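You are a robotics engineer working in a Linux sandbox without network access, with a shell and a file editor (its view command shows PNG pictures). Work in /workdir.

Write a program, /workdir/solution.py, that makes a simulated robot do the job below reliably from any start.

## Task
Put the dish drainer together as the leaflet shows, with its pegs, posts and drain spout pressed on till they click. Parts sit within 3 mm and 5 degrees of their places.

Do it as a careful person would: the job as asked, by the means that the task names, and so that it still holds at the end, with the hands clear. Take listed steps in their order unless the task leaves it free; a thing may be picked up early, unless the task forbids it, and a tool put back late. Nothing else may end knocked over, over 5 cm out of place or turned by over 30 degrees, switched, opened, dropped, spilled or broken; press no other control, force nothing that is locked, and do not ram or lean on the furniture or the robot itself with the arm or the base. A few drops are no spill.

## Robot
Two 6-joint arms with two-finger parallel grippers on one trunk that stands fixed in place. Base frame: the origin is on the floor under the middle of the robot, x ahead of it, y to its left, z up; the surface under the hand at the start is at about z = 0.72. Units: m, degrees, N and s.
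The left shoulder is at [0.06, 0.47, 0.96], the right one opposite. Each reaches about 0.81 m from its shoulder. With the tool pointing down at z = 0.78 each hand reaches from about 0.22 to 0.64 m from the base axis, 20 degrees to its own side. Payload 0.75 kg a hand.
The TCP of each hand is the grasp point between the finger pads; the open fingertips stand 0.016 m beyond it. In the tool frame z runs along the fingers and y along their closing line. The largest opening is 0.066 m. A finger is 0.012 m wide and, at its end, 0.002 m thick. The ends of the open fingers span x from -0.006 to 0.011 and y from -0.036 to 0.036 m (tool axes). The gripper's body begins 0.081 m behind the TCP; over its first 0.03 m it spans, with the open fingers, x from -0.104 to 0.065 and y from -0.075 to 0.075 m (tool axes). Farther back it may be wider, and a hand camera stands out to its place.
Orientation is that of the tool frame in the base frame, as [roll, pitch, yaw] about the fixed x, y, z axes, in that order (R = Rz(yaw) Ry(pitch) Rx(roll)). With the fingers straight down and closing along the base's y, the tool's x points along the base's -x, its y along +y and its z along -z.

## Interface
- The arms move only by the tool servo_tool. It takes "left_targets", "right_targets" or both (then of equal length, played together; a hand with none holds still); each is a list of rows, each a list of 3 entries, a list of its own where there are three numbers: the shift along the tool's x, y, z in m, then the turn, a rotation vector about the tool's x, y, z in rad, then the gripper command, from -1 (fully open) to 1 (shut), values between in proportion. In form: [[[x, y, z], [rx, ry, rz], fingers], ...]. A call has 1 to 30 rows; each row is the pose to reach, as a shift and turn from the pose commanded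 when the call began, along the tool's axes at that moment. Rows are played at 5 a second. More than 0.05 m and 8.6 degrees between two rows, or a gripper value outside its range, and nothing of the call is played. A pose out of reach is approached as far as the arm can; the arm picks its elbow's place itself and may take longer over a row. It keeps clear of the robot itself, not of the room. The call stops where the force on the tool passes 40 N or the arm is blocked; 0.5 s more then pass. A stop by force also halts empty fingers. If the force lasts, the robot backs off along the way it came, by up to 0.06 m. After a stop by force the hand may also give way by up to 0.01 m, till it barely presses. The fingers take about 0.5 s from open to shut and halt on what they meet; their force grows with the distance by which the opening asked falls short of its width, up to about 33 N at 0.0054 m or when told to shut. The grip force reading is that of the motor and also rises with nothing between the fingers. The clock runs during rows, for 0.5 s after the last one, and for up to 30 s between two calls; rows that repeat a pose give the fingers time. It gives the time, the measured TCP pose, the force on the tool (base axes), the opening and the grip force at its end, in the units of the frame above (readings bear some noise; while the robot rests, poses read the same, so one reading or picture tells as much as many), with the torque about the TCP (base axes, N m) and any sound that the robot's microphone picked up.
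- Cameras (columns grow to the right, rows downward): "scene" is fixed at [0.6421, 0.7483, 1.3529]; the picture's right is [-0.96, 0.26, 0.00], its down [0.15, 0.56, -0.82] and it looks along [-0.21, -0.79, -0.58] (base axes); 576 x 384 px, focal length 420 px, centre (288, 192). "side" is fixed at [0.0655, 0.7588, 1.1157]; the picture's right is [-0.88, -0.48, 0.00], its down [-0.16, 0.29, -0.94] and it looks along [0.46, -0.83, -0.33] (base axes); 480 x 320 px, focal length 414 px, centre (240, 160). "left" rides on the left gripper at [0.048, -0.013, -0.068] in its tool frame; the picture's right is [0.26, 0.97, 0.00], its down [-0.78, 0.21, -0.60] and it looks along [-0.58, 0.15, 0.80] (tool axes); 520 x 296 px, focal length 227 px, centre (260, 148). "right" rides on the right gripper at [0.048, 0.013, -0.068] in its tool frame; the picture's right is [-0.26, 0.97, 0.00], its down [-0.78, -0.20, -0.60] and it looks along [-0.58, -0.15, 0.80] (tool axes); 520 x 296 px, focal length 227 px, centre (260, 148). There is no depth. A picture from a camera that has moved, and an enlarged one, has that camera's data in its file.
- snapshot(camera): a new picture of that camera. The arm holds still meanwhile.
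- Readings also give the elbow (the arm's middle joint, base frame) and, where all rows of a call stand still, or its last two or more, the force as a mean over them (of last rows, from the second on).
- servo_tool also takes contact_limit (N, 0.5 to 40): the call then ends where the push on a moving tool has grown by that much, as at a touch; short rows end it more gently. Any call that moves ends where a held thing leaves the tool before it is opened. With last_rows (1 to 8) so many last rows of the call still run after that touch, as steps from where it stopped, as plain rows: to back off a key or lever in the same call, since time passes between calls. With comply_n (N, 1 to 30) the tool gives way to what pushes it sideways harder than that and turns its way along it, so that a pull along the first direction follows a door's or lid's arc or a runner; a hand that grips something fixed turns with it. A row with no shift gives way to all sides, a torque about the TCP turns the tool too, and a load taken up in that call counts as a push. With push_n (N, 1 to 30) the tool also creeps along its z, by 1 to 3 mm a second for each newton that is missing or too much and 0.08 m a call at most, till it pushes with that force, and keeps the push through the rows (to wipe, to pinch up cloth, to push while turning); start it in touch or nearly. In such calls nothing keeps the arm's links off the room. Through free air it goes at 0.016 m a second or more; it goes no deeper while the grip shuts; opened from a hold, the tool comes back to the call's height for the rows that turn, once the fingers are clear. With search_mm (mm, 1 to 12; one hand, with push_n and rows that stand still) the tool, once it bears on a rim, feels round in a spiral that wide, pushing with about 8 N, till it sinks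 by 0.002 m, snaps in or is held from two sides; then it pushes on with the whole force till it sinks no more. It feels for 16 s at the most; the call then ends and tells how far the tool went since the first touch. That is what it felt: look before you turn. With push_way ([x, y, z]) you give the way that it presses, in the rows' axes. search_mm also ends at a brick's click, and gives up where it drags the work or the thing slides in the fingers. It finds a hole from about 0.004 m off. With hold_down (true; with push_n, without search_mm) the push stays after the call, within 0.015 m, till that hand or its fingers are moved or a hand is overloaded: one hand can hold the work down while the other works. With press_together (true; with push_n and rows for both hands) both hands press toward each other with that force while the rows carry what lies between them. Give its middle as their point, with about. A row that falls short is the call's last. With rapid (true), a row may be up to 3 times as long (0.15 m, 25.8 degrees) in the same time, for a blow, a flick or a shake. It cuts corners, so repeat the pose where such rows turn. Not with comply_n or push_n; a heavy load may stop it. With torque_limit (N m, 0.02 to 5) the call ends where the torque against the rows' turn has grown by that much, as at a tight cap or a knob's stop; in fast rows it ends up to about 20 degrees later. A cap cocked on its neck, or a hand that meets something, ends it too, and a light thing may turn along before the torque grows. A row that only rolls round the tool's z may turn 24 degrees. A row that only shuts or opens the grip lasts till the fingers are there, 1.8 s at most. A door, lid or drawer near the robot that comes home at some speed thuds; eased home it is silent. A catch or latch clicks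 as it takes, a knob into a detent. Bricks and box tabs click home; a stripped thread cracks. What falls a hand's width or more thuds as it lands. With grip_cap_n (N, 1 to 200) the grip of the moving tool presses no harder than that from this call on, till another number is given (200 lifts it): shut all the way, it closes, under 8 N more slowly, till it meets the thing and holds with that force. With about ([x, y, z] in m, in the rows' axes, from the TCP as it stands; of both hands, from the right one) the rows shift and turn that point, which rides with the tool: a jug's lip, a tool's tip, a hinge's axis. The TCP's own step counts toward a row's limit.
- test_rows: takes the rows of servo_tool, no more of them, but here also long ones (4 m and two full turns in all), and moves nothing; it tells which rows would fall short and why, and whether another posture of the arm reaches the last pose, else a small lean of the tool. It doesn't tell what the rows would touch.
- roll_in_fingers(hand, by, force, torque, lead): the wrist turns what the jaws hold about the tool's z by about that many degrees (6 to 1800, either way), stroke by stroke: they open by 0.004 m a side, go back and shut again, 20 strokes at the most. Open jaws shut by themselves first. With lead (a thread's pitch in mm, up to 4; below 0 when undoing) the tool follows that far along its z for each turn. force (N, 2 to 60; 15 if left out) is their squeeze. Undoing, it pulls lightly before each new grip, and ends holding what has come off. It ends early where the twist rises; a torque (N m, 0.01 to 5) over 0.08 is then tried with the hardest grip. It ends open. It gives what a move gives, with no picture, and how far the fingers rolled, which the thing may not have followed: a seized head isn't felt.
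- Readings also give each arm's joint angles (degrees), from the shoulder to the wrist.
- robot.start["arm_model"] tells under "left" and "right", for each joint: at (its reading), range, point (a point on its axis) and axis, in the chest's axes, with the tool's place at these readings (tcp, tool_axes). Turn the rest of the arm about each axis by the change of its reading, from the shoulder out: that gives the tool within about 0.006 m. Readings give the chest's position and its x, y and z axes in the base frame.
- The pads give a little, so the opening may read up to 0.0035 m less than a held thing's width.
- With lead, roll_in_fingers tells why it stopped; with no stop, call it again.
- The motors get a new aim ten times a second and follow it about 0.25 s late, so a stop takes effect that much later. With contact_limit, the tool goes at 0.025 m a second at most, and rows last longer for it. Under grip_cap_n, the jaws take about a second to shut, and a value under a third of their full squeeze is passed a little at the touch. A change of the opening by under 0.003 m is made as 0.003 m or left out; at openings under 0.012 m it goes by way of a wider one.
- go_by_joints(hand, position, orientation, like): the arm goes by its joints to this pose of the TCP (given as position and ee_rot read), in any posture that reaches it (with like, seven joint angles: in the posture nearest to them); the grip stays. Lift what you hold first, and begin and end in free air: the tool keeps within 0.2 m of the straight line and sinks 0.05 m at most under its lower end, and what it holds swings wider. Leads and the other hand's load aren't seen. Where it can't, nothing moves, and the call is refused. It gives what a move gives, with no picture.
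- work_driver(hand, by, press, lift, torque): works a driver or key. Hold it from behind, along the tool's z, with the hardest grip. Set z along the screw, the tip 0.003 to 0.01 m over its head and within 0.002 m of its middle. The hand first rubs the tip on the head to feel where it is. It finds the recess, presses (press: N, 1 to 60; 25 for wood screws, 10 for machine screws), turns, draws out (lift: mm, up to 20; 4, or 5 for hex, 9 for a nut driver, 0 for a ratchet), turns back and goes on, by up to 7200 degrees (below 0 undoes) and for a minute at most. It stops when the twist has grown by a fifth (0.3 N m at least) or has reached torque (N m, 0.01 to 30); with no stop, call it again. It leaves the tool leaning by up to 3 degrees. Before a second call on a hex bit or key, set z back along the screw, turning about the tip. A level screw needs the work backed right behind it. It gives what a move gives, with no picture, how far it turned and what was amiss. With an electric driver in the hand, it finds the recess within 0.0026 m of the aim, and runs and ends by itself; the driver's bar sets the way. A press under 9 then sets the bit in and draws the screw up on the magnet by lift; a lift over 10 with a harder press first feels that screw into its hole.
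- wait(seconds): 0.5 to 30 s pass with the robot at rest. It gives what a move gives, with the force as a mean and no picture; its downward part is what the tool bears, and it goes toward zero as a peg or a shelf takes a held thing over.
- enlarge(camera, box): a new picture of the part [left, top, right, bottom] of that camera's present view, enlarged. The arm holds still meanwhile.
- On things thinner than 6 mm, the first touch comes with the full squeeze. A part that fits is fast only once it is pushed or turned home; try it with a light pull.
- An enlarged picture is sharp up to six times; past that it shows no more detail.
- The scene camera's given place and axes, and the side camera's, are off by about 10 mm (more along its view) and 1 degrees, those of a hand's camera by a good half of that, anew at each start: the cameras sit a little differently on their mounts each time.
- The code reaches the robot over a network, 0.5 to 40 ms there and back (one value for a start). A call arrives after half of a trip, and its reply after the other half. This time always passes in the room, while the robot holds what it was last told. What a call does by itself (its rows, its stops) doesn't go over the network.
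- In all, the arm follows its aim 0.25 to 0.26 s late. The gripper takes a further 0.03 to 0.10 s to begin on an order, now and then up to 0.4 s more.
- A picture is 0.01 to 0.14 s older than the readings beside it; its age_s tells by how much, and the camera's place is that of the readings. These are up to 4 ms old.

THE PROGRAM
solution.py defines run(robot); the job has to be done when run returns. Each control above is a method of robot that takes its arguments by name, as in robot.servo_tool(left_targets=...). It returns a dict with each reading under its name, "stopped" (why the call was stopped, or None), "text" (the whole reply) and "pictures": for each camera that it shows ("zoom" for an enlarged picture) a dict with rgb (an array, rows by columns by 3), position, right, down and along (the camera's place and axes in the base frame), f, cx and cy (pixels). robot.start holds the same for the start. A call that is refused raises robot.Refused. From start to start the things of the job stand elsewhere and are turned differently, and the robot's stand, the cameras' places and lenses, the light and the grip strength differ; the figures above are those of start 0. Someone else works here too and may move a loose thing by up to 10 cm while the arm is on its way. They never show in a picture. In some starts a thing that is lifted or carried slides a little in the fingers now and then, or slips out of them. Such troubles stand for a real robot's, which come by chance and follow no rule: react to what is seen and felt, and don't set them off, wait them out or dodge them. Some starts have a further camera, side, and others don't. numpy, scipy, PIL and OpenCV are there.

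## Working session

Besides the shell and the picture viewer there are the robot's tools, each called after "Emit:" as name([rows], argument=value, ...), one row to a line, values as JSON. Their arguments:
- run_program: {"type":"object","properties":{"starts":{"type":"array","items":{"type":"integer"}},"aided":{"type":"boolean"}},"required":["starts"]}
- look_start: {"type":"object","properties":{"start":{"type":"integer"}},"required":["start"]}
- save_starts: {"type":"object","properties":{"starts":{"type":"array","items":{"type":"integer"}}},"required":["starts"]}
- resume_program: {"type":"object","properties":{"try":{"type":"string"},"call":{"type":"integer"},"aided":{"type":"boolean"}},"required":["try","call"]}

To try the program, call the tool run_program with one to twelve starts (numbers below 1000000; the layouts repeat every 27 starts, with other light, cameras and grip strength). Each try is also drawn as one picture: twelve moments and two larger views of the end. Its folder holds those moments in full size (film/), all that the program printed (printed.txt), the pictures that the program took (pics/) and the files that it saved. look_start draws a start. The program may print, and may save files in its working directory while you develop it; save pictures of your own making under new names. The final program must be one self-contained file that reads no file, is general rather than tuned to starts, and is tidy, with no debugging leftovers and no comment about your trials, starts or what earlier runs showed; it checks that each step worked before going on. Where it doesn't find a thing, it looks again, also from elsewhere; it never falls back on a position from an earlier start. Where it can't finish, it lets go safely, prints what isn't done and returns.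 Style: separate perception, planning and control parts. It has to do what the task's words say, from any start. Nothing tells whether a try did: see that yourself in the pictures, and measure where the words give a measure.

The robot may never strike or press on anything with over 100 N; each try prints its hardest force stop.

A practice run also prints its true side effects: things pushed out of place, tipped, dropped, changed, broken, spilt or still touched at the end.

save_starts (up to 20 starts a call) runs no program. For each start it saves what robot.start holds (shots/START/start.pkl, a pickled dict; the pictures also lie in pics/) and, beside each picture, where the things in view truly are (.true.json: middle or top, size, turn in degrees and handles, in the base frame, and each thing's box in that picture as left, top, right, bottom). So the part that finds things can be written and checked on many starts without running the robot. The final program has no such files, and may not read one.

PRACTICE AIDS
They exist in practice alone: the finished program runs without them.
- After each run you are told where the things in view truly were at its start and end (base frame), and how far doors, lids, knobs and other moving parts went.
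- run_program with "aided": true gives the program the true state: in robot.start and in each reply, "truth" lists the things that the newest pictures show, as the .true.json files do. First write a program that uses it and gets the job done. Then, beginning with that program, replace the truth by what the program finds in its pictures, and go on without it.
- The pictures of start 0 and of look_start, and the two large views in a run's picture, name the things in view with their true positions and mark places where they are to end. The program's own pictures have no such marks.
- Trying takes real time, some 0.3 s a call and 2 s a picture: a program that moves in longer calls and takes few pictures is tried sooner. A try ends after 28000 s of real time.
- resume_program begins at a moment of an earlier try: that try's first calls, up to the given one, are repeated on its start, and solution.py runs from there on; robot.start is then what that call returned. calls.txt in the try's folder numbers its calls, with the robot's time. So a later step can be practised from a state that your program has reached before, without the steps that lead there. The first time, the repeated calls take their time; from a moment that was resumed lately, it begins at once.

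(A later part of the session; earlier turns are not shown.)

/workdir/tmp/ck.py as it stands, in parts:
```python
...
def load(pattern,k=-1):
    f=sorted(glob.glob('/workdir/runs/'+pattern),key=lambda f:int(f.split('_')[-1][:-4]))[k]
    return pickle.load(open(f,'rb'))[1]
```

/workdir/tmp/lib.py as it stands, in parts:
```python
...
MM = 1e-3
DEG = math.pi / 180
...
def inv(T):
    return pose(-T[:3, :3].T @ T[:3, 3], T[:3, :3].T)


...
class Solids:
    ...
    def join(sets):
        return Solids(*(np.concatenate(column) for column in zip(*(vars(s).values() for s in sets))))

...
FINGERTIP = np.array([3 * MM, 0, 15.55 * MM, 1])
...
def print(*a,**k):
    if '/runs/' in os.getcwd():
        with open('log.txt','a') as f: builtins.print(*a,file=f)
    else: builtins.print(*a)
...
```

```bash
cd /workdir && grep -v -E "peck|sink|seen|sunk|press|WAIT|aim" runs/038_start149/log.txt | tail -22 | cut -c1-220; grep -c WAIT runs/03[68]*/log.txt; cat src/g_scene.py
```

```text
[1868s L235] ===== post 0 r tilt 10 roll 1 q [6, 52, 55, 5, 69, 138] at [0, 0, 82] -> r tilt 10 roll -0 q [33, 40, 72, 6, 78, 47]
   TEXT ['heard: snap']
[1962s L247] DONE post [ 0.04 -0.17  0.04] [-0.03  0.02  0.02] truth-est [-6.44  1.38 -0.53] tilt 0 yaw 29.0
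[1966s L248] ===== rail 6 r tilt 40 roll 5 q [27, 37, 119, 89, 35, 33] at [131, -1, 13] -> r tilt 40 roll 5 q [17, 61, 41, 38, 69, 93]
[2044s L257] DONE rail [ 0.99 -0.55  0.  ] [ 0.57  0.01 -0.04] truth-est [-5.9   1.23 -1.01] tilt 0 yaw -91.0
[2044s L258] ===== rail 9 r tilt 23 roll -21 q [12, 66, 44, 7, 51, -86] at [85, -3, 13] -> r tilt 22 roll -20 q [45, 29, 94, -13, 39, -38]
[2070s L261] SLID rail [0.58 2.52 2.02] [-14.96   2.45   0.62] lift
   TEXT ['stopped in row 24 (right hand): the held thing left the tool; the commanded pose is now the measured one']
Trying again: stopped in row 24 (right hand): the held thing left the tool; the commanded pose is now the measured one
[2085s L262] scan [ 0.7  -0.24  0.76] [ 0.11 65.  ] {'anyhow': True}
[2111s L263] FOUND rail 0.57(le.56 ri.67 sc.46 si.56 c0.87) [ 700 -239  727] yaw -90 up 0.93 28s
Trying again: there is no way to handle the rail
Trying again: there is no way to handle the rail
Trying again: there is no way to handle the rail
[2174s L268] ===== rail 6 r tilt 22 roll 19 q [9, 67, 42, 7, 54, 93] at [106, 0, 13] -> r tilt 10 roll 0 q [37, 35, 81, 7, 61, 123]
[2187s L269] follow rail [0.53, 0.77] True
Trying again: out of the right arm's reach
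[2193s L270] ===== rail 9 r tilt 23 roll 21 q [12, 66, 44, 6, 51, 95] at [85, -3, 13] -> r tilt 22 roll 20 q [44, 29, 94, -13, 39, 141]
[2217s L273] SLID rail [0.51 2.44 2.21] [-14.98   1.51   0.46] lift
[2256s L281] DONE rail [ 0.46 -0.43  0.19] [0.77 0.02 0.05] truth-est [-3.79  1.92 -0.32] tilt 0 yaw -91.0
The drainer is put together.
real 5006.828636646271
runs/036_start135/log.txt:4
runs/036_start137/log.txt:5
runs/036_start138/log.txt:6
runs/036_start139/log.txt:6
runs/036_start142/log.txt:6
runs/036_start147/log.txt:5
runs/038_start145/log.txt:6
runs/038_start149/log.txt:718
runs/038_start150/log.txt:6
runs/038_start151/log.txt:9
runs/038_start152/log.txt:7
runs/038_start158/log.txt:4


# =============================================================================
# Perception, 4: the arms as they truly stand, and looking at things.
# =============================================================================

TABLE_HEIGHT = 0.72
WIDEST = 0.066
LENSES = {"left": np.array([47.5, -12.6, -67.8]) * MM, "right": np.array([47.5, 12.6, -67.8]) * MM}
SLACK = spread(0.4, 0.1)
CONVINCING, DOUBTFUL = 0.55, 0.36


class Trouble(Exception):
    """A step did not work."""


def read_pose(reply, side):
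    return pose(reply[side + "_position"], Rotation.from_euler("xyz", reply[side + "_ee_rot"], True).as_matrix())


def camera_pose(shot):
    u, _, v = np.linalg.svd(np.array([shot["right"], shot["down"], shot["along"]]).T)
    return pose(shot["position"], u @ v)


class Arm:
    """An arm's readings, and the chain of estimated errors that leads from them to its true pose."""

    def __init__(self, side, belief, start):
        self.side, self.belief = side, belief
        self.base = belief.track(Frame(SHOULDERS[side]), spread(6, 0.5))
        self.joints = belief.track(Joints(self.base), np.array([0.6, 0.6, 0.6, 2, 2, 2]) * DEG)
        self.tool = belief.track(Frame(pose(), self.joints), SLACK)
        tool, camera = read_pose(start, side), camera_pose(start["pictures"][side])
        self.camera = belief.track(Frame(inv(tool) @ camera, self.tool), spread(5, 0.6))
        self.reading_bias = camera[:3, 3] - apply(tool, LENSES[side])
        self.fingers = [Thing(kind, pose(), self.tool) for kind in ("finger", "thumb")]
        self.limbs = [Thing(kind, pose(), self.base) for kind in ("upper arm", "forearm")]
        self.body = self.fingers + self.limbs + [Thing(side + " palm", pose(), self.tool)]
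        self.held = None
        self.read(start)

    @property
    def angles(self):
        return self.joints.angles

    def read(self, reply):
        self.joint_readings = list(reply[self.side + "_joint angles"])
        self.camera_reading = apply(read_pose(reply, self.side), LENSES[self.side]) + self.reading_bias
        angles = np.delete(self.joint_readings, 2) * DEG
        if self.side == "left":
            angles *= (-1, 1, 1, -1, 1, -1)
        # The tool's pose is told more finely than the joints are.
        tool, weights = tool_pose(angles), 1 / spread(0.04, 0.03)
        J = jacobian(angles, tool[:3, 3]) * weights[:, None]
        error = between(tool, inv(SHOULDERS[self.side]) @ read_pose(reply, self.side)) * weights
        angles += np.linalg.solve(J.T @ J + np.eye(6) / (0.04 * DEG) ** 2, J.T @ error)

        keep = math.exp(-norm(angles - self.angles) / (25 * DEG))
        self.joints.read(angles)
        self.tool.local = nudged(pose(), keep * between(pose(), self.tool.local))
        self.belief.loosen(self.tool, SLACK * math.sqrt(1 - keep ** 2), keep=keep)
        self.width, self.force = reply[self.side + "_gripper_width"], np.array(reply[self.side + "_ft_force"])
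        for finger, sign in zip(self.fingers, SIGNS):
            finger.local = pose(sign * Y * self.width / 2)
        links = link_frames(angles + self.joints.offsets)
        self.limbs[0].local, self.limbs[1].local = links[1], links[2]

    def angles_for(self, tools):
        return solve_joints(inv(self.base.pose) @ tools @ inv(self.tool.local)) - self.joints.offsets

    def tool_at(self, angles):
        return self.base.pose @ tool_pose(angles + self.joints.offsets) @ self.tool.local


class Scene:
    """All that is known of the robot and the things on the table."""

    def __init__(self, robot):
        self.robot, self.belief = robot, Belief()
        self.shots = robot.start["pictures"]
        self.table = self.belief.track(Frame(pose(Z * TABLE_HEIGHT)), spread((0, 0, 8), 0))
        self.platform = Thing("platform", pose())
        self.arms = [Arm(side, self.belief, robot.start) for side in SHOULDERS]
        self.cameras = {arm.side: arm.camera for arm in self.arms}
        for name in ("scene", "side"):
            if name in self.shots:
                self.cameras[name] = self.belief.track(Frame(camera_pose(self.shots[name])), spread((12, 12, 20), 1.2))
        self.clicks = 0
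        self.kit, self.missing = [], []
        for kind, load in KIT:
            self.missing.append(Thing(kind, pose(), self.table))
            self.kit += self.missing[-1:] + [Thing(part, place, self.missing[-1]) for part, place in load]
        for thing in self.kit:
            self.belief.track(thing, spread(0.6, 1))

    def call(self, control, **arguments):
        """Works one of the robot's controls, and listens meanwhile."""
        try:
            reply = getattr(self.robot, control)(**arguments)
        except self.robot.Refused as refusal:
            raise Trouble(str(refusal)) from refusal
        self.clicks += len(re.findall("heard.*(?:snap|click)", reply["text"]))
        return reply

    def move(self, control, **arguments):
        reply = self.call(control, **arguments)
        for arm in self.arms:
            arm.read(reply)
        return reply

    @property
    def things(self):
        gone = [member for thing in self.missing for member in self.family(thing)]
        return [thing for thing in self.kit if thing not in gone]

    def first(self, kind):
        return next(thing for thing in self.kit if thing.kind == kind)

    def family(self, thing):
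        """The thing and all that it carries."""
        return [thing] + [member for child in self.kit if child.parent is thing for member in self.family(child)]

    def other(self, arm):
        return self.arms[arm is self.arms[0]]

    def attach(self, thing, parent, T, sigmas, about=None):
        """From now on the thing rides with another frame, at about the pose T."""
        thing.parent, thing.local = parent, inv(parent.pose) @ T
        self.belief.track(thing, sigmas, pose(thing.middle) if about is None else about)
        for arm in self.arms:
            if parent is arm.tool or arm.held is thing:
                arm.held = thing if parent is arm.tool else None

    def obstacles(self, *spared):
        return [thing for thing in self.things if thing not in spared] + [self.platform]

    def scenery(self, *spared):
        return self.obstacles(*spared) + [part for arm in self.arms for part in arm.body]

    def shoot(self, name, points):
        """A picture that is enlarged to the points, or None if that camera sees too few of them."""
        camera, shot = self.cameras[name], self.shots[name]
        size = np.array(shot["rgb"].shape[1::-1])
        local = apply(inv(camera.pose), points)
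        pixels = local[:, :2] / np.maximum(local[:, 2:], MM) * shot["f"] + (shot["cx"], shot["cy"])
        eye = camera.pose[:3, 3]
        short = (1 - solids_of(self.scenery()).cast(eye, points - eye)[0]) * np.linalg.norm(local, axis=1)
        seen = np.all((pixels > 0) & (pixels < size), 1) & (short < 25 * MM)
        if seen.mean() < 0.2:
            return None
        low, high = pixels[seen].min(0), pixels[seen].max(0)
        margin = 16 * MM * shot["f"] / local[seen, 2].mean()
        box = np.round(size * np.clip(((high - low + margin) / size).max(), 1 / 6, 1))
        corner = np.clip(np.round((low + high - box) / 2), 0, size - box)
        reply = self.call("enlarge", camera=name, box=[int(v) for v in np.r_[corner, corner + box]])
        return reply["pictures"]["zoom"]

    def pictures(self, points, names=None):
        """Pictures of some points, taken anew if a hand has moved on since it was read."""
        for _ in range(3):
            shots = {name: shot for name in names or self.cameras if (shot := self.shoot(name, points))}
            if all(norm(shots[arm.side]["position"] - arm.camera_reading) < 1.3 * MM for arm in self.arms if arm.side in shots):
                break
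            self.move("wait", seconds=0.5)
        return [Picture(shot, name, self.cameras[name]) for name, shot in shots.items()]

    def close_ups(self, thing, names=None):
        """Pictures of a thing and, if it is long, of its ends."""
        pictures = self.pictures(np.vstack([member.points() for member in self.family(thing)]), names)
        along = (thing.shape.points - thing.shape.middle)[:, thing.shape.length_axis]
        for sign in SIGNS if along.max() > 0.15 else ():
            pictures += self.pictures(thing.points()[sign * along > 0.1], names)
        return pictures

    def fit(self, pictures, trust=1.0):
        fingers = [finger for arm in self.arms for finger in arm.fingers]
        return fit(self.belief, pictures, self.things + fingers, self.scenery(), trust)

    def fit_alone(self, thing, pictures, trust=1.0):
        family = self.family(thing)
        return fit(self.belief, pictures, family, self.scenery(*family) + family, trust)

    def try_out(self, thing, supposition, pictures):
        """How well the pictures would show the thing, if the belief were changed by a supposition."""
        with self.belief.on_trial():
            supposition()
            matches = self.fit_alone(thing, pictures)
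            merit = support(matches, self.family(thing))
        return min(merit, end_support(matches, thing)) if merit and thing.kind == "rail" else merit

    def examine(self, thing, pictures):
        """Fits a thing to some pictures and then to their cameras' close-ups. Tells how well those bear it out."""
        if (support(self.fit_alone(thing, pictures, 0.001), self.family(thing)) or 1) < DOUBTFUL:
            return 0
        close_ups = self.close_ups(thing, [picture.name for picture in pictures])
        self.fit_alone(thing, close_ups, 0.01)
        matches = self.fit_alone(thing, close_ups, 0.2)
        due = 0.68 if len(pictures) > 1 and thing.parent is self.table else 0.35
        return (support(matches, self.family(thing)) or 0) * min(coverage(matches, thing) / due, 1)

    def follow(self, thing, pictures, slacks, pivot):
        """Follows a thing that may have moved by one of these amounts. Tells whether it still seems to be there."""
        loosen = functools.partial(self.belief.loosen, thing, about=pivot)
        merits = [self.try_out(thing, functools.partial(loosen, slack), pictures) for slack in slacks]
        if merits[0] is None:
            loosen(slacks[0])
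        elif (best := max(merit or 0 for merit in merits)) > DOUBTFUL:
            loosen(next(slack for slack, merit in zip(slacks, merits) if (merit or 0) > best - 0.025))
        else:
            return False
        self.fit(pictures)
        return True

    def find(self, thing, guesses, freedom, pictures, anew=True):
        """Searches for a thing around the guessed poses, and believes what its close-ups bear out best."""
        family, whole = self.family(thing), Shape(BLANK)
        for member in family:
            whole.include(member.shape, inv(thing.pose) @ member.pose)
        poses = search(whole.done(), guesses, freedom, pictures, solids_of(self.scenery(*family))) if pictures else []
        if thing.kind == "cup":  # Only the ribs inside tell its sides apart.
            poses += [T @ flat_pose(0, 0, 0, math.pi / 2) for T in poses[:1]]
        outcomes = [(CONVINCING, None)]
        for T in poses:
            with self.belief.on_trial():
                if anew:
                    self.attach(thing, thing.parent, T, spread(30, 10) * freedom)
                self.belief.observe(thing, pictures[0].camera, T, spread(4, 2))
                outcomes.append((self.examine(thing, pictures), self.belief.saved()))
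        best = max(outcomes, key=lambda outcome: outcome[0])[1]
        if best:
            self.belief.restore(best)
            self.missing = [other for other in self.missing if other is not thing]
        return bool(best)

    def align(self, name, thing):
        """Searches one camera's picture for a known thing, which tells how that camera truly stands."""
        doubt = self.belief.doubt(thing, self.cameras[name])
        guesses = thing.pose @ scattered(np.tile(pose(), (GUESSES // 2, 1, 1)), np.zeros(3), 1.3 * doubt)
        return norm(doubt[:3]) < 1.5 * MM or self.find(thing, guesses, FREE, self.pictures(swarm(thing, guesses), [name]), anew=False)

    def lose(self, thing):
        self.attach(thing, self.table, thing.pose, spread(1, 1))
        for member in self.family(thing)[1:]:
            self.belief.loosen(member, spread(0.5, 3))
        if thing not in self.missing:
            self.missing.append(thing)
```

```bash
cd /workdir && ls tmp/*.py | tr '\n' ' '; cat build.sh; grep -n "def rests_of" -A22 src/*.py; grep -n "SIDES_UP" src/*.py; grep -n -i '"rail"\|def rail\|leaflet' src/d_models.py
```

```text
tmp/ba.py tmp/c1.py tmp/c2.py tmp/c3.py tmp/c4.py tmp/c5.py tmp/c6.py tmp/ck.py tmp/d1.py tmp/e.py tmp/ed.py tmp/err.py tmp/err2.py tmp/fake.py tmp/fing.py tmp/fing2.py tmp/fm.py tmp/fm2.py tmp/hr.py tmp/hs.py tmp/id1.py tmp/id2.py tmp/id3.py tmp/id4.py tmp/k1.py tmp/k2.py tmp/k3.py tmp/k4.py tmp/k5.py tmp/k6.py tmp/k7.py tmp/l1.py tmp/l2.py tmp/lib.py tmp/lib0.py tmp/lk.py tmp/mont.py tmp/off.py tmp/p1.py tmp/pe.py tmp/pf.py tmp/pk.py tmp/pl.py tmp/plot.py tmp/r1.py tmp/r2.py tmp/r3.py tmp/r4.py tmp/r5.py tmp/rp.py tmp/rq.py tmp/rs.py tmp/rs2.py tmp/rs3.py tmp/show.py tmp/st.py tmp/t1.py tmp/t2.py tmp/t3.py tmp/t4.py tmp/t5.py tmp/t6.py tmp/t7.py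 tmp/w1.py #!/bin/bash
# build.sh [experiment [python line]]  -> solution.py ; always refreshes tmp/lib.py
cd /workdir; export LC_ALL=C; cat src/*.py exp/dev.py > tmp/lib.py
if [ -n "$1" ]; then cat tmp/lib.py exp/$1.py > solution.py; echo "$2" >> solution.py; else cat src/*.py | grep -v '^ *say(' > solution.py; fi
python3 -m py_compile solution.py
src/fa_find.py:27:def rests_of(thing, ups=None):
src/fa_find.py-28-    """The poses in which a thing lies on the plane z = 0, its middle over the origin."""
src/fa_find.py-29-    turns = [turn_onto(up, Z) for up in ups or SIDES_UP.get(thing.kind, [Z])]
src/fa_find.py-30-    return [pose(-np.r_[(turn @ thing.shape.middle)[:2], (thing.shape.solids.wire @ turn[2]).min()], turn) for turn in turns]
src/fa_find.py-31-
src/fa_find.py-32-
src/fa_find.py-33-def strewn(rests, centre, radius):
src/fa_find.py-34-    """Random poses of a thing that lies in one of some ways around a place."""
src/fa_find.py-35-    places = np.tile(pose(centre), (GUESSES, 1, 1))
src/fa_find.py-36-    places[:, :2, 3] += DICE.uniform(-radius, radius, (GUESSES, 2))
src/fa_find.py-37-    places[:, :3, :3] = Rotation.from_rotvec(Z * DICE.uniform(-math.pi, math.pi, (GUESSES, 1))).as_matrix()
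src/fa_find.py-38-    return places @ np.resize(rests, places.shape)
src/fa_find.py-39-
src/fa_find.py-40-
src/fa_find.py-41-def scattered(poses, pivot, sigmas):
src/fa_find.py-42-    """The poses, each shifted at random and turned about a point of its own."""
src/fa_find.py-43-    steps = DICE.normal(size=(len(poses), 6)) * sigmas
src/fa_find.py-44-    moved = poses.copy()
src/fa_find.py-45-    moved[:, :3, :3] = Rotation.from_rotvec(steps[:, 3:]).as_matrix() @ poses[:, :3, :3]
src/fa_find.py-46-    moved[:, :3, 3] += steps[:, :3] + (poses - moved)[:, :3, :3] @ pivot
src/fa_find.py-47-    return moved
src/fa_find.py-48-
src/fa_find.py-49-
src/d_models.py:219:SIDES_UP = {"hoop": [(0, 1, 0.035)], "peg": [(1, 0, -0.028), Z], "post": [X, Z], "cup": [Z, X, Y, -Z],
src/fa_find.py:29:    turns = [turn_onto(up, Z) for up in ups or SIDES_UP.get(thing.kind, [Z])]
src/n_skill.py:95:            if thing.parent is self.scene.table and thing.kind in SIDES_UP:
src/p_task.py:15:    loose = thing.kind in SIDES_UP
111:def rail_shape():
144:def leaflet_shape():
201:          "divider": divider_shape(), "spout": spout_shape(), "rail": rail_shape(), "peg board": peg_board_shape(),
202:          "hoop board": hoop_board_shape(), "divider stand": divider_stand_shape(), "leaflet": leaflet_shape(),
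213:KIT = (("tray", []), ("leaflet", []),
216:       ("divider stand", [("divider", seat(0, 0, 8))]), ("cup", []), ("rail", []), ("rail", []), ("spout", []))
220:            "divider": [(1, 0, 0.05)], "spout": [(1, 0, -0.055), Z], "rail": [Z, Y]}
```

```bash
cd /workdir && for f in runs/0[123]*/log.txt; do awk -v f=$f '/=====/{last=$0} /TEXT.*left the tool/{print substr(f,6,13), substr(last,1,110), "|", substr($0,20,12)}' $f; done | cut -c1-170 | tail -50; sed -n 105,160p src/d_models.py; cat tmp/ck.py; cat tmp/st.py | head -30
```

```text
024_start35/l [573s L86] ===== peg 0 r tilt 0 roll -0 q [15, 23, 110, -2, 47, 14] at [0, 0, 70] -> r tilt 0 roll 0 q [53, 36 | n row 8 (rig
024_start41/l [726s L156] ===== divider 6 l tilt 28 roll -0 q [-54, 35, 76, -20, 49, -128] at [0, -15, 44] >> l tilt 32 roll | ud', 'stops 
031_start132/ [496s L69] ===== hoop 0 l tilt 0 roll -0 q [-19, 30, 94, 3, 55, -20] at [0, 0, 88] -> l tilt 0 roll -0 q [-44, | n row 1 (lef
038_start149/ [2044s L258] ===== rail 9 r tilt 23 roll -21 q [12, 66, 44, 7, 51, -86] at [85, -3, 13] -> r tilt 22 roll -20  | n row 24 (ri
038_start151/ [1336s L227] ===== rail 2 r tilt 30 roll -5 q [7, 65, 49, 34, 62, -100] at [46, -1, 13] -> r tilt 30 roll -5 q | n row 6 (rig
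038_start152/ [1439s L254] ===== rail 4 r tilt 23 roll 11 q [16, 62, 52, 20, 51, 97] at [-108, 1, 13] -> r tilt 22 roll 10 q | n row 1 (rig
    s.ring((0, 0, 0), 10.1, 20)
    s.stud(0, 0, 0, 15.4, 10.35, 7)
    s.stud(0, 0, 15.4, 49.7, 8.3, 12)
    return s.done()


def rail_shape():
    s = Shape(METAL)
    s.block((-156.8, -9.8, 0), (156.8, 9.8, 12.5), (40, 5, 2))
    for a in SIGNS:
        s.ring((a * 145, 0, 12.5), 4.9, 16)
    return s.done()


def peg_board_shape():
    s = Shape(WOOD)
    s.block((-44.8, -109.8, 0), (44.8, 109.8, 7.7), (12, 26, 1))
    for y in range(-78, 79, 26):
        x, radius = (26, 4) if y % 52 else (-26, 4.8)
        s.rod((x, y, 7.7), (x, y, 21), radius)
    return s.done()


def hoop_board_shape():
    s = Shape(WOOD)
    s.block((-59.9, -67.8, 0), (59.9, 67.8, 7.7), (16, 18, 1))
    for x, y in itertools.product((-45, 45), (-48, -16, 16, 48)):
        s.stud(x, y, 7.7, 24.7, 7.5)
    return s.done()


def divider_stand_shape():
    s = Shape(WOOD)
    s.block((-18, -30, 0), (18, 30, 7.7), (6, 10, 1))
    for a in SIGNS:
        s.block((a * 3, -30, 7.7), (a * 9, 30, 25), (1, 8, 2))
    return s.done()


def leaflet_shape():
    s = Shape(PAPER)
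    sheet = [(0, -210, 7.5), (0, 210, 7.5), (148.5, 210, 264.7), (148.5, -210, 264.7)]
    for start, end in zip(sheet, sheet[1:] + sheet[:1]):
        s.line(start, end, 30)
    s.solid(sheet + [(x + 5.2, y, z - 3) for x, y, z in sheet])
    s.block((5, -210, 0), (192, 210, 1.5))
    s.solid([(x, y, z) for y in (-190, 190) for x, z in ((5, 0), (192, 0), (150, 255))])
    return s.done()


def platform_shape():
    """What the arms stand on."""
    s = Shape(BLACK)
    for y in range(-600, 600, 150):
        s.block((-240, y, 773), (180, y + 150, 833), (0, 1, 0))
    for shoulder in SHOULDERS.values():
from lib import *
import lib,sys,glob
sys.modules['<run_path>']=lib
def load(pattern,k=-1):
    f=sorted(glob.glob('/workdir/runs/'+pattern),key=lambda f:int(f.split('_')[-1][:-4]))[k]
    return pickle.load(open(f,'rb'))[1]
import re,collections,sys
T=collections.defaultdict(list);F=collections.defaultdict(list)
for l in sys.stdin:
    m=re.search(r'\] (FOUND|no) ([a-z ]+) (.*)',l)
    if m:
        v=max(map(float,re.findall(r'(?:^| )(0\.\d\d)',m[3].split('[')[0])),default=0)
        (T if m[1]=='FOUND' else F)[m[2]].append(v)
for k in T: print(k,'found',sorted(T[k])[:8],'rej',sorted(F[k])[::-1][:6])
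```

```bash
cd /workdir && cat src/m_control.py; cat tmp/pl.py
```

```text
# =============================================================================
# Control, 1: driving an arm whose joints sag and stick.
# =============================================================================

FRICTION = np.array([0.26, 0.68, 0.33, 0.08, 0.08, 0.18]) * DEG
EMPTY = 1 * MM
STIFFNESS = np.array([100, 280, 220, 40, 100, 20])
JOINT_ENDS = np.array([[-174, -103, 12, -174, 2, -174], [174, 69.7, 177, 174, 125, 174]]) * DEG


class Driver:
    """Moves one arm. A joint stays put while its command leads it by 'sag', give or take 'band'."""

    def __init__(self, scene, arm, team):
        self.scene, self.arm, self.team = scene, arm, team
        self.command, self.anchored = arm.angles, False
        self.sag, self.band = np.zeros(6), FRICTION
        self.opening = WIDEST

    def anchor(self):
        """Rows count from the pose last commanded, so this commands a known one. A stop unsettles it for both arms."""
        tool = SHOULDERS[self.arm.side] @ tool_pose(self.arm.angles + self.sag)
        self.command, self.anchored = self.arm.angles + self.sag, True
        self.scene.move("go_by_joints", hand=self.arm.side, position=tool[:3, 3].tolist(), like=self.arm.joint_readings,
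                        orientation=Rotation.from_matrix(tool[:3, :3]).as_euler("xyz", True).tolist())

    def play(self, commands):
        def in_rows(a, b):
            step = between(tool_pose(a), tool_pose(b))
            lengths = norm(step[:3]) / (45 * MM), norm(step[3:]) / (8 * DEG), np.abs(b - a)[:3].max() / (4 * DEG)
            return np.linspace(a, b, int(max(lengths)) + 2)[1:]

        commands = np.vstack([in_rows(a, b) for a, b in zip([self.command, *commands], commands)])
        if np.abs(np.diff([self.command, *commands], axis=0)[-2:, :3]).max() > 1.5 * DEG:
            commands = np.r_[commands, commands[-1:], commands[-1:]]  # Time to come to rest.
        for first in range(0, len(commands), 30):
            batch = commands[first:first + 30]
            steps = inv(tool_pose(self.command)) @ np.array([tool_pose(angles) for angles in batch])
            fingers = float(np.clip(1 - 2 * self.opening / WIDEST, -1, 1))
            rows = [[step[:3, 3].tolist(), rotvec(step).tolist(), fingers] for step in steps]
            reply = self.scene.move("servo_tool", **{self.arm.side + "_targets": rows})
            self.command = batch[-1]
            if reply["stopped"] or "out of reach" in reply["text"]:
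                for driver in self.team.values() if reply["stopped"] else [self]:
                    driver.command, driver.anchored = driver.arm.angles, False
                raise Trouble(reply["stopped"] or f"the {self.arm.side} arm fell short")
            for arm in self.scene.arms:
                if arm.held and arm.width < EMPTY:
                    raise Trouble(f"the {arm.held.kind} slipped out")

    def follow(self, path, learning, load=0.0):
        """Leads the joints along a path. In free air, where they end teaches their sag and band."""
        path = np.vstack([self.arm.angles, path])
        if np.isnan(path).any():
            raise Trouble(f"out of the {self.arm.side} arm's reach")
        ways = np.tanh(np.diff(path, axis=0) / (0.06 * DEG))
        commands = np.clip(path[1:] + self.sag + self.band * ways + load, *JOINT_ENDS)
        self.play(commands)
        expected = path[0]
        for command in commands - self.sag:
            expected = np.clip(expected, command - self.band, command + self.band)
        lag = expected - self.arm.angles
        way = np.tanh((expected + self.arm.angles - 2 * path[-2]) / (0.1 * DEG))
        self.sag = np.clip(self.sag + learning * lag, -4 * DEG, 4 * DEG)
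        self.band = np.clip(self.band + min(learning, 0.12) * lag * way, 0.6 * FRICTION, 1.5 * FRICTION)

    def travel(self, corners):
        """Goes smoothly through a list of postures."""
        corners = np.vstack([self.arm.angles, corners])
        marks = np.r_[0, np.cumsum(np.linalg.norm(np.diff(corners, axis=0) / (3, 3, 4, 5.5, 5.5, 6.5), axis=1) / DEG)]
        count = int(marks[-1] * 1.25 + 3.5)
        paces = np.cumsum(np.minimum(np.minimum(np.arange(count) + 1, count - np.arange(count) - 0.5), 3))
        self.follow(np.array([np.interp(paces / paces[-1] * marks[-1], marks, column) for column in corners.T]).T, 0.7)
        if not self.anchored:
            self.anchor()

    def slide(self, goal, pace=10 * MM, learning=0.4):
        """Moves the tool along a straight line."""
        start = self.arm.tool.pose
        step = between(start, goal)
        count = int(max(norm(step[:3]) / pace, norm(step[3:]) / (3 * DEG))) + 1
        shares = np.r_[(np.arange(count) + 0.7) / count, 1]
        self.follow(self.arm.angles_for(np.array([nudged(start, step * share) for share in shares])), learning)

    def steer(self, goal, learning=0.3):
        self.follow(self.arm.angles_for(goal), learning)

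    def bear(self, goal, force, point):
        """Holds a pose while pushing at a point with a force."""
        levers = jacobian(self.arm.angles + self.arm.joints.offsets, apply(inv(self.arm.base.pose), point))[:3]
        self.follow(self.arm.angles_for(goal), 0, force @ levers / STIFFNESS)

    def settle(self, goal, tolerance, tries):
        for _ in range(tries):
            if norm(between(self.arm.tool.pose, goal)[:3]) < tolerance:
                return
            self.steer(goal)

    def creep(self, goal, pace):
        """Moves along a straight line in steps, each of which makes up for the errors of the last."""
        start = self.arm.tool.pose
        step = between(start, goal)
        count = int(norm(step[:3]) / pace) + 1
        for k in range(count):
            self.steer(nudged(start, step * (k + 1) / count), 0.2)

    def grip(self, opening, relax=True):
        """Sets the fingers, while the joints stop pressing or else are left just as they are."""
        self.opening = min(opening, WIDEST)
        self.play([self.arm.angles + self.sag if relax else self.command] * 3)


import sys; sys.path.insert(0,'/workdir/tmp')
from lib import *
np.set_printoptions(precision=1,suppress=True,linewidth=200)
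for p in pickle.load(open(f'/workdir/runs/{sys.argv[1]}/plays.pkl','rb')):
    if float(sys.argv[2])<p['t']<float(sys.argv[3]):
        S=SHOULDERS[p['side']]
        print(p['side'][0],p['t'],p['held'],len(p['c']),np.degrees(p['c'][-1]),np.degrees(p['q']),(S@tool_pose(p['q']))[:3,3]/MM,p['F'])
```

```bash
cd /workdir && tail -26 runs/038_start152/log.txt | cut -c1-170; python3 tmp/pl.py 038_start151 1336 1380 | cut -c1-170; echo; python3 tmp/pl.py 038_start149 2044 2090 | cut -c1-170
```

```text
[1468s L258] scan [ 0.64 -0.14  0.74] [ 0.11 65.  ] {'anyhow': True}
[1485s L259] WAIT
[1485s L259] FOUND rail 0.56(le.62 ri.49 sc.51 si.63 c0.81) [ 641 -137  728] yaw 90 up 0.98 15s
[1485s L259] ===== rail 3 r tilt 34 roll 16 q [15, 61, 58, 37, 43, 80] at [-88, 1, 13] -> r tilt 30 roll 5 q [35, 23, 109, 40, 33, 95]
[1495s L261] follow rail [0.78, 0.83] True
[1525s L265] aim G 27.0 w 19.4 F [0. 1. 2.] off [ 0.98  1.48 20.49] [-0.27  0.08  0.19] sup 0.80 truth-est [ 6.25  3.08 -0.93] tilt 0 yaw -89.0
[1526s L265] aim G 26.9 w 19.4 F [-2. -1.  0.] off [-0.35  0.43 19.3 ] [ 0.07 -0.04 -0.08] sup 0.80 truth-est [ 6.16  3.43 -0.73] tilt 1 yaw -90.0
[1526s L265] peck G 27.1 w 19.4 F [1. 0. 3.] off [ 0.46 -0.92 17.05] [-0.12 -0.25 -0.12] sup 0.80 truth-est [ 5.83  2.64 -0.48] tilt 0 yaw -90.0
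[1527s L265] peck G 27.8 w 19.4 F [0. 1. 1.] off [-0.21  0.56 13.71] [-0.03 -0.17 -0.08] sup 0.80 truth-est [ 6.29  3.3  -1.14] tilt 0 yaw -90.0
[1527s L266] seen G 27.8 w 19.4 F [0. 1. 1.] off [ 0.01  0.51 13.73] [-0.19 -0.09 -0.15] sup 0.81 truth-est [ 6.25  3.11 -1.18] tilt 0 yaw -90.0
[1529s L266] sink 0 G 26.9 w 19.4 F [-7. -3.  0.] off [-0.42  0.62 11.4 ] [0.22 0.05 0.01] sup 0.81 truth-est [ 6.3   2.53 -0.85] tilt 1 yaw -90.0
[1530s L266] sink 0 G 27.0 w 19.4 F [2. 0. 2.] off [0.17 0.32 9.45] [ 0.05 -0.1   0.13] sup 0.81 truth-est [ 6.02  2.95 -0.9 ] tilt 1 yaw -89.0
[1530s L266] sink 0 G 26.5 w 19.4 F [0. 1. 2.] off [0.03 0.64 7.88] [ 0.06 -0.18  0.03] sup 0.81 truth-est [ 6.35  3.1  -1.33] tilt 1 yaw -90.0
[1531s L266] sink 0 G 27.0 w 19.4 F [-2. -0.  1.] off [ 0.11 -0.79  6.7 ] [-0.22 -0.13 -0.06] sup 0.81 truth-est [ 5.94  3.02 -1.15] tilt 0 yaw -90.0
[1532s L266] sink 0 G 27.2 w 19.4 F [-1. -0.  1.] off [ 0.16 -0.45  5.1 ] [-0.21 -0.2  -0.02] sup 0.81 truth-est [ 6.27  2.98 -1.55] tilt 0 yaw -90.0
[1533s L266] sink 0 G 26.6 w 19.4 F [-4. -2. -0.] off [0.02 0.43 2.51] [ 0.21 -0.03 -0.  ] sup 0.81 truth-est [ 6.11  3.1  -0.96] tilt 1 yaw -90.0
[1533s L266] sink 0 G 26.9 w 19.4 F [2. 1. 4.] off [0.57 0.67 0.97] [ 0.04 -0.29  0.02] sup 0.81 truth-est [ 6.37  2.59 -1.42] tilt 1 yaw -90.0
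[1534s L266] sink 0 G 26.9 w 19.2 F [-6. -4.  0.] off [-0.09 -0.22  0.4 ] [ 0.22  0.08 -0.21] sup 0.81 truth-est [ 6.45  2.2  -0.85] tilt 0 yaw -90.0
[1535s L266] sink 2 G 26.9 w 19.2 F [3. 2. 1.] off [0.71 0.26 0.92] [-0.04 -0.33 -0.01] sup 0.81 truth-est [ 5.97  2.45 -1.37] tilt 0 yaw -90.0
[1536s L266] sink 4 G 27.2 w 19.2 F [-3. -3.  2.] off [0.27 0.19 0.49] [-0.13 -0.21  0.02] sup 0.81 truth-est [ 5.9   2.88 -0.94] tilt 0 yaw -90.0
[1536s L266] sink 6 G 26.9 w 19.2 F [-2. -1.  5.] off [ 0.31 -0.04  0.23] [-0.12 -0.05 -0.06] sup 0.81 truth-est [ 6.67  2.82 -0.68] tilt 0 yaw -90.0
[1536s L267] sunk G 26.9 w 19.2 F [-2. -1.  5.] off [ 0.3  -0.18  0.17] [-1.25 -0.    0.02] sup 0.80 truth-est [ 6.73  2.81 -0.62] tilt 0 yaw -90.0
[1546s L268] DONE rail [0.02 0.41 0.16] [-1.07 -0.01  0.01] truth-est [ 6.34  3.11 -0.64] tilt 0 yaw -90.0
[1565s L281] WAIT
The drainer is put together.
real 2677.8782682418823
r 1336.2 None 3 [38.7 22.8 91.4  1.6 66.4 53.8] [38.4 23.9 91.9  1.6 66.5 53.5] [ 400.1 -193.6  880.1] [-0.5 -1.  -0.2]
r 1349.5 None 45 [   5.3   59.6   51.9   33.6   63.9 -100.1] [  5.5  60.5  52.2  32.9  64.6 -99.6] [ 636.1 -316.4  767.8] [-11.5  -0.6   3.1]
r 1351.1 None 2 [   5.8   61.    50.3   34.2   63.1 -100.3] [   5.5   62.1   50.3   33.6   63.4 -100. ] [ 643.9 -314.2  761.7] [-6.1 -0.6  2.8]
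r 1352.0 None 1 [   5.9   59.6   51.    34.2   63.2 -100.2] [   5.6   62.1   50.7   33.7   63.4 -100. ] [ 641.5 -313.   759.7] [13.2  1.  -4.9]
r 1352.7 None 1 [   5.9   59.4   51.1   34.1   63.2 -100.2] [   5.6   62.1   51.2   33.8   63.2 -100.1] [ 640.4 -313.3  757.9] [ 6.2  0.4 -3.7]
r 1353.5 None 1 [   6.    59.3   50.6   34.1   63.3 -100. ] [  5.6  62.1  50.2  33.6  64.  -99.7] [ 642.2 -312.5  762.8] [-1.9  0.5 -3.5]
r 1355.2 None 5 [  7.1  63.9  48.3  34.3  62.  -99.6] [  6.7  64.9  48.5  34.   62.3 -99.6] [ 643.5 -302.1  742.6] [-12.1  -2.4   3.7]
r 1356.0 None 1 [  7.2  63.7  48.3  34.2  62.1 -99.5] [  6.7  64.9  48.5  34.   62.2 -99.6] [ 643.9 -301.7  742.6] [-2.1 -0.8  0.6]
r 1356.7 None 1 [  7.2  63.6  48.3  34.1  62.2 -99.4] [  6.9  64.9  48.3  33.7  62.5 -99.6] [ 643.  -300.7  743.1] [-11.2  -1.8   2.2]
r 1357.8 None 3 [  7.1  63.1  48.4  34.1  62.2 -99.6] [  6.9  65.   48.1  33.6  62.9 -99.4] [ 642.6 -300.4  743.6] [-9.4 -1.6  0.5]
r 1358.6 rail 1 [  7.1  61.8  48.6  33.9  62.9 -99. ] [  6.9  64.5  48.5  33.6  63.3 -99.2] [ 641.2 -300.2  746.7] [14.3  2.  -5.5]
r 1359.3 rail 1 [  7.1  61.2  48.7  33.7  63.3 -98.8] [  6.9  63.8  48.7  33.6  63.5 -99.2] [ 641.9 -300.1  752.6] [14.7  1.5 -5.7]
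r 1360.1 rail 1 [  7.1  60.6  48.6  33.5  63.6 -98.4] [  6.9  63.5  48.7  33.3  64.3 -98.6] [ 639.7 -300.3  754.9] [ 0.6 -0.1 -5.1]
r 1360.8 rail 1 [  7.1  59.9  49.   33.4  63.8 -98.1] [  6.9  62.5  49.   33.   63.9 -98.3] [ 643.4 -300.9  763.9] [14.3  1.2 -5.4]
r 1362.0 rail 3 [  7.1  58.2  49.3  33.   64.7 -97.3] [  6.9  61.1  49.   32.6  65.4 -97.4] [ 642.3 -300.9  777.2] [ 3.9  0.  -4.7]
l 1368.3 None 25 [-52.1  17.   93.3  13.3  28.9 -26.9] [-51.9  18.9  93.6  13.1  29.6 -26.4] [419.9  47.6 954.4] [ 2.5 -0.8 -3.1]
r 1371.4 rail 20 [ 28.7  53.1  41.4  27.   68.  -68.9] [ 12.   52.6  47.8  31.1  65.8 -90.9] [ 649.  -249.   872.7] [-0.4  0.2  0.6]
l 1372.6 None 3 [-52.1  17.3  93.1  13.   29.1 -26.7] [-51.9  18.2  93.6  13.1  28.8 -26.6] [420.4  45.5 963. ] [ 1.2 -2.2 -3.5]
r 1373.7 rail 3 [ 12.1  50.6  47.8  31.5  65.3 -91. ] [ 11.9  51.8  47.8  31.4  65.7 -90.9] [ 650.7 -248.1  882.5] [ 0.9  0.3 -3.2]
r 1374.9 None 3 [ 12.1  49.8  47.8  31.8  65.2 -90.9] [ 12.   51.   47.8  31.7  65.4 -90.9] [ 652.3 -247.   891.5] [ 6.9  0.7 -3.1]
r 1376.8 None 7 [ 10.3  43.8  50.7  32.1  67.3 -91.6] [ 10.6  44.8  50.4  32.3  67.1 -91.5] [ 647.  -260.2  941.2] [14.1  3.3  0.1]

r 2057.6 None 45 [ 11.6  57.6  52.5   7.4  50.4 -87.3] [ 11.4  58.5  52.2   7.1  50.7 -87. ] [ 675.5 -326.   771.7] [1.8 0.3 1.9]
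r 2059.3 None 3 [ 12.   60.1  49.2   7.2  50.7 -86.6] [ 11.9  60.9  50.    7.2  50.9 -86.8] [ 676.6 -320.7  758.3] [-5.8 -1.8  2.3]
r 2061.4 None 5 [ 12.2  65.2  43.1   6.8  51.6 -86.1] [ 11.9  65.8  44.1   7.3  51.9 -86.7] [ 685.5 -318.3  738.6] [-17.   -3.3   3.2]
r 2062.1 None 1 [ 12.4  65.4  43.    6.6  51.4 -86. ] [ 12.1  65.9  43.8   6.3  51.9 -86.1] [ 686.1 -318.2  738.6] [-16.   -4.5   6. ]
r 2062.8 None 1 [ 12.4  65.4  43.2   6.8  51.3 -86.2] [ 12.3  65.8  44.    6.3  51.3 -86. ] [ 687.  -315.9  738.9] [-2.6 -1.9  2.1]
r 2063.6 None 1 [ 12.   65.5  43.    7.   51.6 -86.2] [ 12.3  65.9  43.8   6.3  51.4 -86. ] [ 687.1 -315.7  738.6] [-11.   -1.8   5.1]
r 2064.3 None 1 [ 12.   65.5  43.    7.1  51.7 -86.3] [ 12.1  66.   43.6   6.9  51.7 -86.3] [ 686.8 -315.9  738.6] [-5.4 -1.9  4. ]
r 2065.0 None 1 [ 12.2  65.   43.7   6.8  51.7 -86. ] [ 12.1  65.9  43.8   6.9  51.6 -86.3] [ 686.6 -316.   738.5] [8.1 1.9 2.3]
r 2066.1 None 3 [ 12.1  64.7  43.4   7.1  51.5 -86.3] [ 12.1  65.9  43.8   7.1  51.5 -86.3] [ 687.4 -315.9  739.7] [3.3 0.9 1.8]
r 2066.8 rail 1 [ 12.1  63.3  43.8   7.1  51.9 -86.1] [ 12.1  65.7  43.6   7.1  52.4 -86.3] [ 685.8 -315.8  741.7] [ 0.9 -0.7 -1. ]
r 2067.5 rail 1 [ 12.1  62.6  44.    7.   52.1 -85.9] [ 12.1  65.4  43.8   7.1  52.4 -86.2] [ 685.9 -315.9  743.5] [16.   3.4 -6.4]
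r 2068.2 rail 1 [ 12.1  61.9  44.2   7.   52.6 -85.8] [ 12.1  64.7  43.8   7.1  52.8 -86.2] [ 686.6 -315.6  750.3] [17.5  4.2 -4.8]
r 2068.9 rail 1 [ 12.1  61.2  44.4   6.9  53.  -85.7] [ 12.1  63.9  44.4   7.1  53.2 -86.1] [ 686.  -315.5  756.6] [18.1  3.8 -6.4]
r 2070.1 rail 3 [ 12.1  59.8  44.2   6.9  54.4 -85.6] [ 12.1  62.5  44.4   6.9  54.7 -85.9] [ 685.4 -316.3  769.7] [11.5  2.9 -5.1]
l 2076.6 None 37 [-66.1  21.8  77.8  14.   58.2 -48.6] [-46.8   6.1  91.1   9.3  62.7 -31.8] [ 394.4  156.3 1029.4] [0.  0.3 0.3]
l 2077.8 None 3 [-46.8   5.5  90.8   9.6  62.7 -32. ] [-46.8   6.   91.1   9.4  62.9 -31.8] [ 394.3  157.1 1029.4] [ 0.3  0.2 -2.1]
r 2078.9 rail 3 [ 12.1  60.7  44.1   6.9  54.6 -85.7] [ 12.1  61.8  44.2   6.9  54.5 -85.9] [ 689.4 -315.1  779.5] [ 8.5  1.9 -4.2]
r 2080.0 None 3 [ 12.1  60.1  43.9   7.   54.2 -85.7] [ 12.1  61.1  44.1   7.1  54.  -85.6] [ 693.5 -313.9  788.4] [ 5.7  1.9 -3. ]
r 2081.7 None 6 [ 11.6  51.5  51.7   7.5  53.2 -86.2] [ 11.8  52.4  51.8   7.6  52.9 -86.1] [ 685.1 -318.   840. ] [15.1  3.9 -2.5]
r 2087.9 None 9 [ 15.6  43.3  48.7  -2.3  73.6 -85.9] [ 15.2  43.9  49.4  -2.   72.8 -86. ] [ 639.  -319.5  923.6] [11.7  3.3 -0.6]
```

```bash
cd /workdir && python3 tmp/pl.py 038_start152 1439 1470 | cut -c1-170; grep -n -B2 -A6 "1439s" runs/038_start152/log.txt | cut -c1-200; cd tmp; cat > rd.py <<'E'
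from lib import *
import glob,sys
np.set_printoptions(precision=1,suppress=True,linewidth=200)
for d in sorted(glob.glob(f'/workdir/runs/{sys.argv[1]}')):
    out=[];last=-9
    fs=sorted(glob.glob(d+'/look*.pkl'))
    for f in fs[-70:]:
        n=int(f[-7:-4]); th=pickle.load(open(f,'rb'))[1]
        for k,T in th:
            if k=='rail':
                for k2,P in th:
                    if k2.endswith('palm'):
                        G=inv(T)@P; tip=(G@FINGERTIP)[:3]
                        if abs(tip[1])<3*MM and abs(tip[2]-6*MM)<9*MM and abs(tip[0])<0.16 and T[2,3]>0.735:
                            if n-last>2: out.append(f"L{n} tip {tip/MM} roll {math.asin(G[2,1])/DEG:.0f} tilt {math.asin(G[0,2])/DEG:.0f}")
                            last=n
    print(d[-12:],' | '.join(out))
E
python3 rd.py '03[168]*'; python3 rd.py '027*'
```

```text
r 1439.3 None 3 [ 27.2  55.9  40.4  38.1  64.9 -71.8] [ 27.2  57.5  41.1  37.8  65.2 -71.9] [581.2 -77.  871.8] [-5.8 -2.9 -1.8]
r 1451.7 None 42 [15.1 55.5 57.3 20.5 51.8 95.4] [15.2 56.  57.5 20.4 52.2 95.4] [ 634.5 -257.   774.1] [-2.9 -0.7  2.8]
r 1453.4 None 3 [15.5 57.8 54.3 20.2 51.4 96.1] [15.2 58.2 55.4 20.3 51.5 95.6] [ 640.4 -256.   763.1] [-11.3  -4.    3.1]
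r 1454.2 None 1 [15.6 57.8 54.5 20.1 51.7 96.2] [15.2 58.3 55.4 20.3 51.5 95.8] [ 640.4 -255.7  762.2] [-7.4 -1.7  2.7]
r 1454.9 None 1 [15.7 57.6 54.9 20.1 51.8 96.3] [15.4 58.3 55.9 20.3 51.1 95.8] [ 638.4 -255.2  759.2] [5.4 0.4 0.1]
r 1455.6 None 1 [15.7 57.4 54.2 20.  51.9 96.3] [15.4 58.4 55.7 19.9 51.6 96.3] [ 637.6 -255.2  759.3] [-7.4 -2.7 -0.1]
r 1457.3 None 5 [16.3 61.8 50.4 20.1 51.5 96.7] [16.  62.3 51.5 20.  51.3 96.3] [ 644.4 -247.   741.8] [-12.1  -3.4   2.5]
r 1458.0 None 1 [16.3 61.2 51.3 20.1 51.6 96.8] [16.1 62.3 51.5 19.9 51.3 96.5] [ 644.2 -246.6  741.4] [3.3 0.6 0.4]
r 1458.7 None 1 [16.2 60.4 51.4 20.1 51.7 96.7] [16.1 62.3 51.6 19.9 51.7 96.6] [ 642.1 -246.4  740.5] [ 7.5  2.  -2.6]
r 1459.9 None 3 [16.2 60.9 50.9 20.  51.8 96.7] [16.1 62.  51.8 20.1 51.4 96.6] [ 642.8 -246.1  742.5] [ 6.8  1.8 -0.2]
r 1461.0 rail 1 [16.1 59.1 51.7 20.  52.  97.1] [16.1 61.6 51.8 20.  52.2 96.6] [ 641.5 -246.   745.9] [13.9  4.1 -5.4]
r 1462.5 rail 1 [16.1 58.5 51.9 19.9 52.3 97.3] [16.1 60.7 52.3 19.6 52.3 96.9] [ 642.3 -246.9  753. ] [-4.  -0.7  0.8]
l 1463.6 None 3 [-50.4  21.4  89.    2.5  31.2 -13.2] [-50.2  22.3  89.1   2.4  31.6 -12.9] [427.6  36.1 946. ] [ 0.2  0.9 -3.7]
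r 1464.8 rail 3 [16.1 59.2 51.6 19.7 52.3 97.1] [16.1 60.5 51.7 19.7 52.3 97.2] [ 645.7 -245.3  758.8] [-0.8 -0.5 -2.9]
r 1465.9 None 3 [16.2 59.  51.  19.8 52.4 97.4] [16.1 60.3 51.3 20.1 52.5 97.3] [ 647.7 -243.7  763.8] [ 0.  -0.3 -3.9]
r 1467.8 None 7 [15.  52.1 56.2 20.3 53.6 96.6] [15.3 52.9 56.5 20.4 52.9 96.7] [ 645.5 -252.3  812.7] [13.6  4.4 -2.8]
377-[1430s L250] sink 0 G 26.6 w 19.2 F [4. 2. 3.] off [-0.09 -0.22  0.35] [0.21 0.05 0.16] sup 0.74 truth-est [ 5.86  3.18 -0.97] tilt 0 yaw -89.0
378-[1430s L251] sunk G 26.6 w 19.2 F [4. 2. 3.] off [-0.18 -0.18  0.42] [0.62 0.02 0.15] sup 0.76 truth-est [ 5.86  3.25 -1.06] tilt 0 yaw -89.0
379:[1439s L252] DONE rail [ 0.15 -0.49  0.36] [ 0.95  0.03 -0.01] truth-est [ 6.16  3.53 -1.03] tilt 0 yaw -90.0
380:[1439s L254] ===== rail 4 r tilt 23 roll 11 q [16, 62, 52, 20, 51, 97] at [-108, 1, 13] -> r tilt 22 roll 10 q [38, 20, 110, 18, 31, 115]
381-   TEXT ['stopped in row 1 (right hand): the held thing left the tool; the commanded pose is now the measured one']
382-Trying again: stopped in row 1 (right hand): the held thing left the tool; the commanded pose is now the measured one
383-[1468s L258] scan [ 0.64 -0.14  0.74] [ 0.11 65.  ] {'anyhow': True}
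384-[1485s L259] WAIT
385-[1485s L259] FOUND rail 0.56(le.62 ri.49 sc.51 si.63 c0.81) [ 641 -137  728] yaw 90 up 0.98 15s
386-[1485s L259] ===== rail 3 r tilt 34 roll 16 q [15, 61, 58, 37, 43, 80] at [-88, 1, 13] -> r tilt 30 roll 5 q [35, 23, 109, 40, 33, 95]
031_start119 L254 tip [-41.9  -0.2   7.5] roll 0 tilt 40 | L265 tip [-84.1  -0.    6. ] roll -2 tilt 30
031_start128 L223 tip [63.2  0.1  5.9] roll -1 tilt -20 | L233 tip [105.5  -0.1   6. ] roll 1 tilt -30
031_start129 L230 tip [-43.1   0.5   6.3] roll -5 tilt 30 | L246 tip [126.7  -0.2   5.8] roll -2 tilt -31
031_start130 L426 tip [-146.6   -0.2    5.3] roll -0 tilt 30
031_start132 
036_start135 L242 tip [21.5  0.2  6.2] roll -0 tilt -40 | L253 tip [-125.6   -0.1    5.9] roll 1 tilt 30
036_start137 L297 tip [-21.2  -0.3   6.2] roll 3 tilt 30 | L307 tip [84.1 -0.3  8.4] roll -4 tilt -20
036_start138 L226 tip [-42.1   0.    5.9] roll 3 tilt 20 | L236 tip [126.6  -0.    5.7] roll -0 tilt -40
036_start139 L240 tip [42.3  0.   5.5] roll -0 tilt -20 | L252 tip [84.   0.   6.8] roll -3 tilt -30
036_start142 L289 tip [62.9  0.6  7.2] roll 4 tilt -40 | L299 tip [-63.7   0.2   4.2] roll -2 tilt 20
036_start147 L266 tip [-42.9  -0.    4.6] roll 0 tilt 10 | L276 tip [126.   -0.1   7.2] roll -0 tilt -40
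038_start145 L234 tip [-21.2  -0.3   4.9] roll 0 tilt 20 | L244 tip [ 0.6 -0.1  3.7] roll 1 tilt 0
038_start149 L251 tip [126.6   0.2   5.8] roll 3 tilt -40 | L261 tip [83.5  0.2  9.5] roll -5 tilt -13 | L273 tip [83.3  0.2  9.4] roll 6 tilt -12
038_start150 L260 tip [-20.6  -0.    4.4] roll 0 tilt 20 | L270 tip [-105.3   -0.3    6.4] roll 3 tilt 30
038_start151 L230 tip [41.7 -0.   7.6] roll -4 tilt -30 | L235 tip [-21.6  -0.1   6.7] roll -2 tilt 40
038_start152 L246 tip [-0.1  0.   6.7] roll -1 tilt -40 | L262 tip [-85.7  -0.2   7.9] roll 4 tilt 30
038_start158 L246 tip [61.1 -0.   7.9] roll -0 tilt -39 | L256 tip [126.3  -0.2   5.9] roll -2 tilt -30
027_start104 L268 tip [63.3 -0.1  7.5] roll -1 tilt -40 | L278 tip [-127.1    0.3    7.4] roll -3 tilt 31
/027_start67 L244 tip [84.3  0.2  6.2] roll 0 tilt -30 | L254 tip [-0.5 -0.1  4.5] roll -0 tilt 0
/027_start72 L235 tip [-21.5   0.2   6.7] roll 0 tilt 40 | L251 tip [-126.2    0.4    7. ] roll -4 tilt 29
/027_start73 L238 tip [0.7 0.1 5.2] roll 3 tilt -10 | L250 tip [-146.6   -0.1    5.8] roll -0 tilt 20
/027_start79 L222 tip [-62.1   0.1   5.6] roll -0 tilt 20 | L232 tip [82.   0.1  8.9] roll 0 tilt -20
/027_start80 L257 tip [-42.1  -0.3   6.4] roll 1 tilt 30 | L269 tip [-106.1   -0.4    4.6] roll 2 tilt 20
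```

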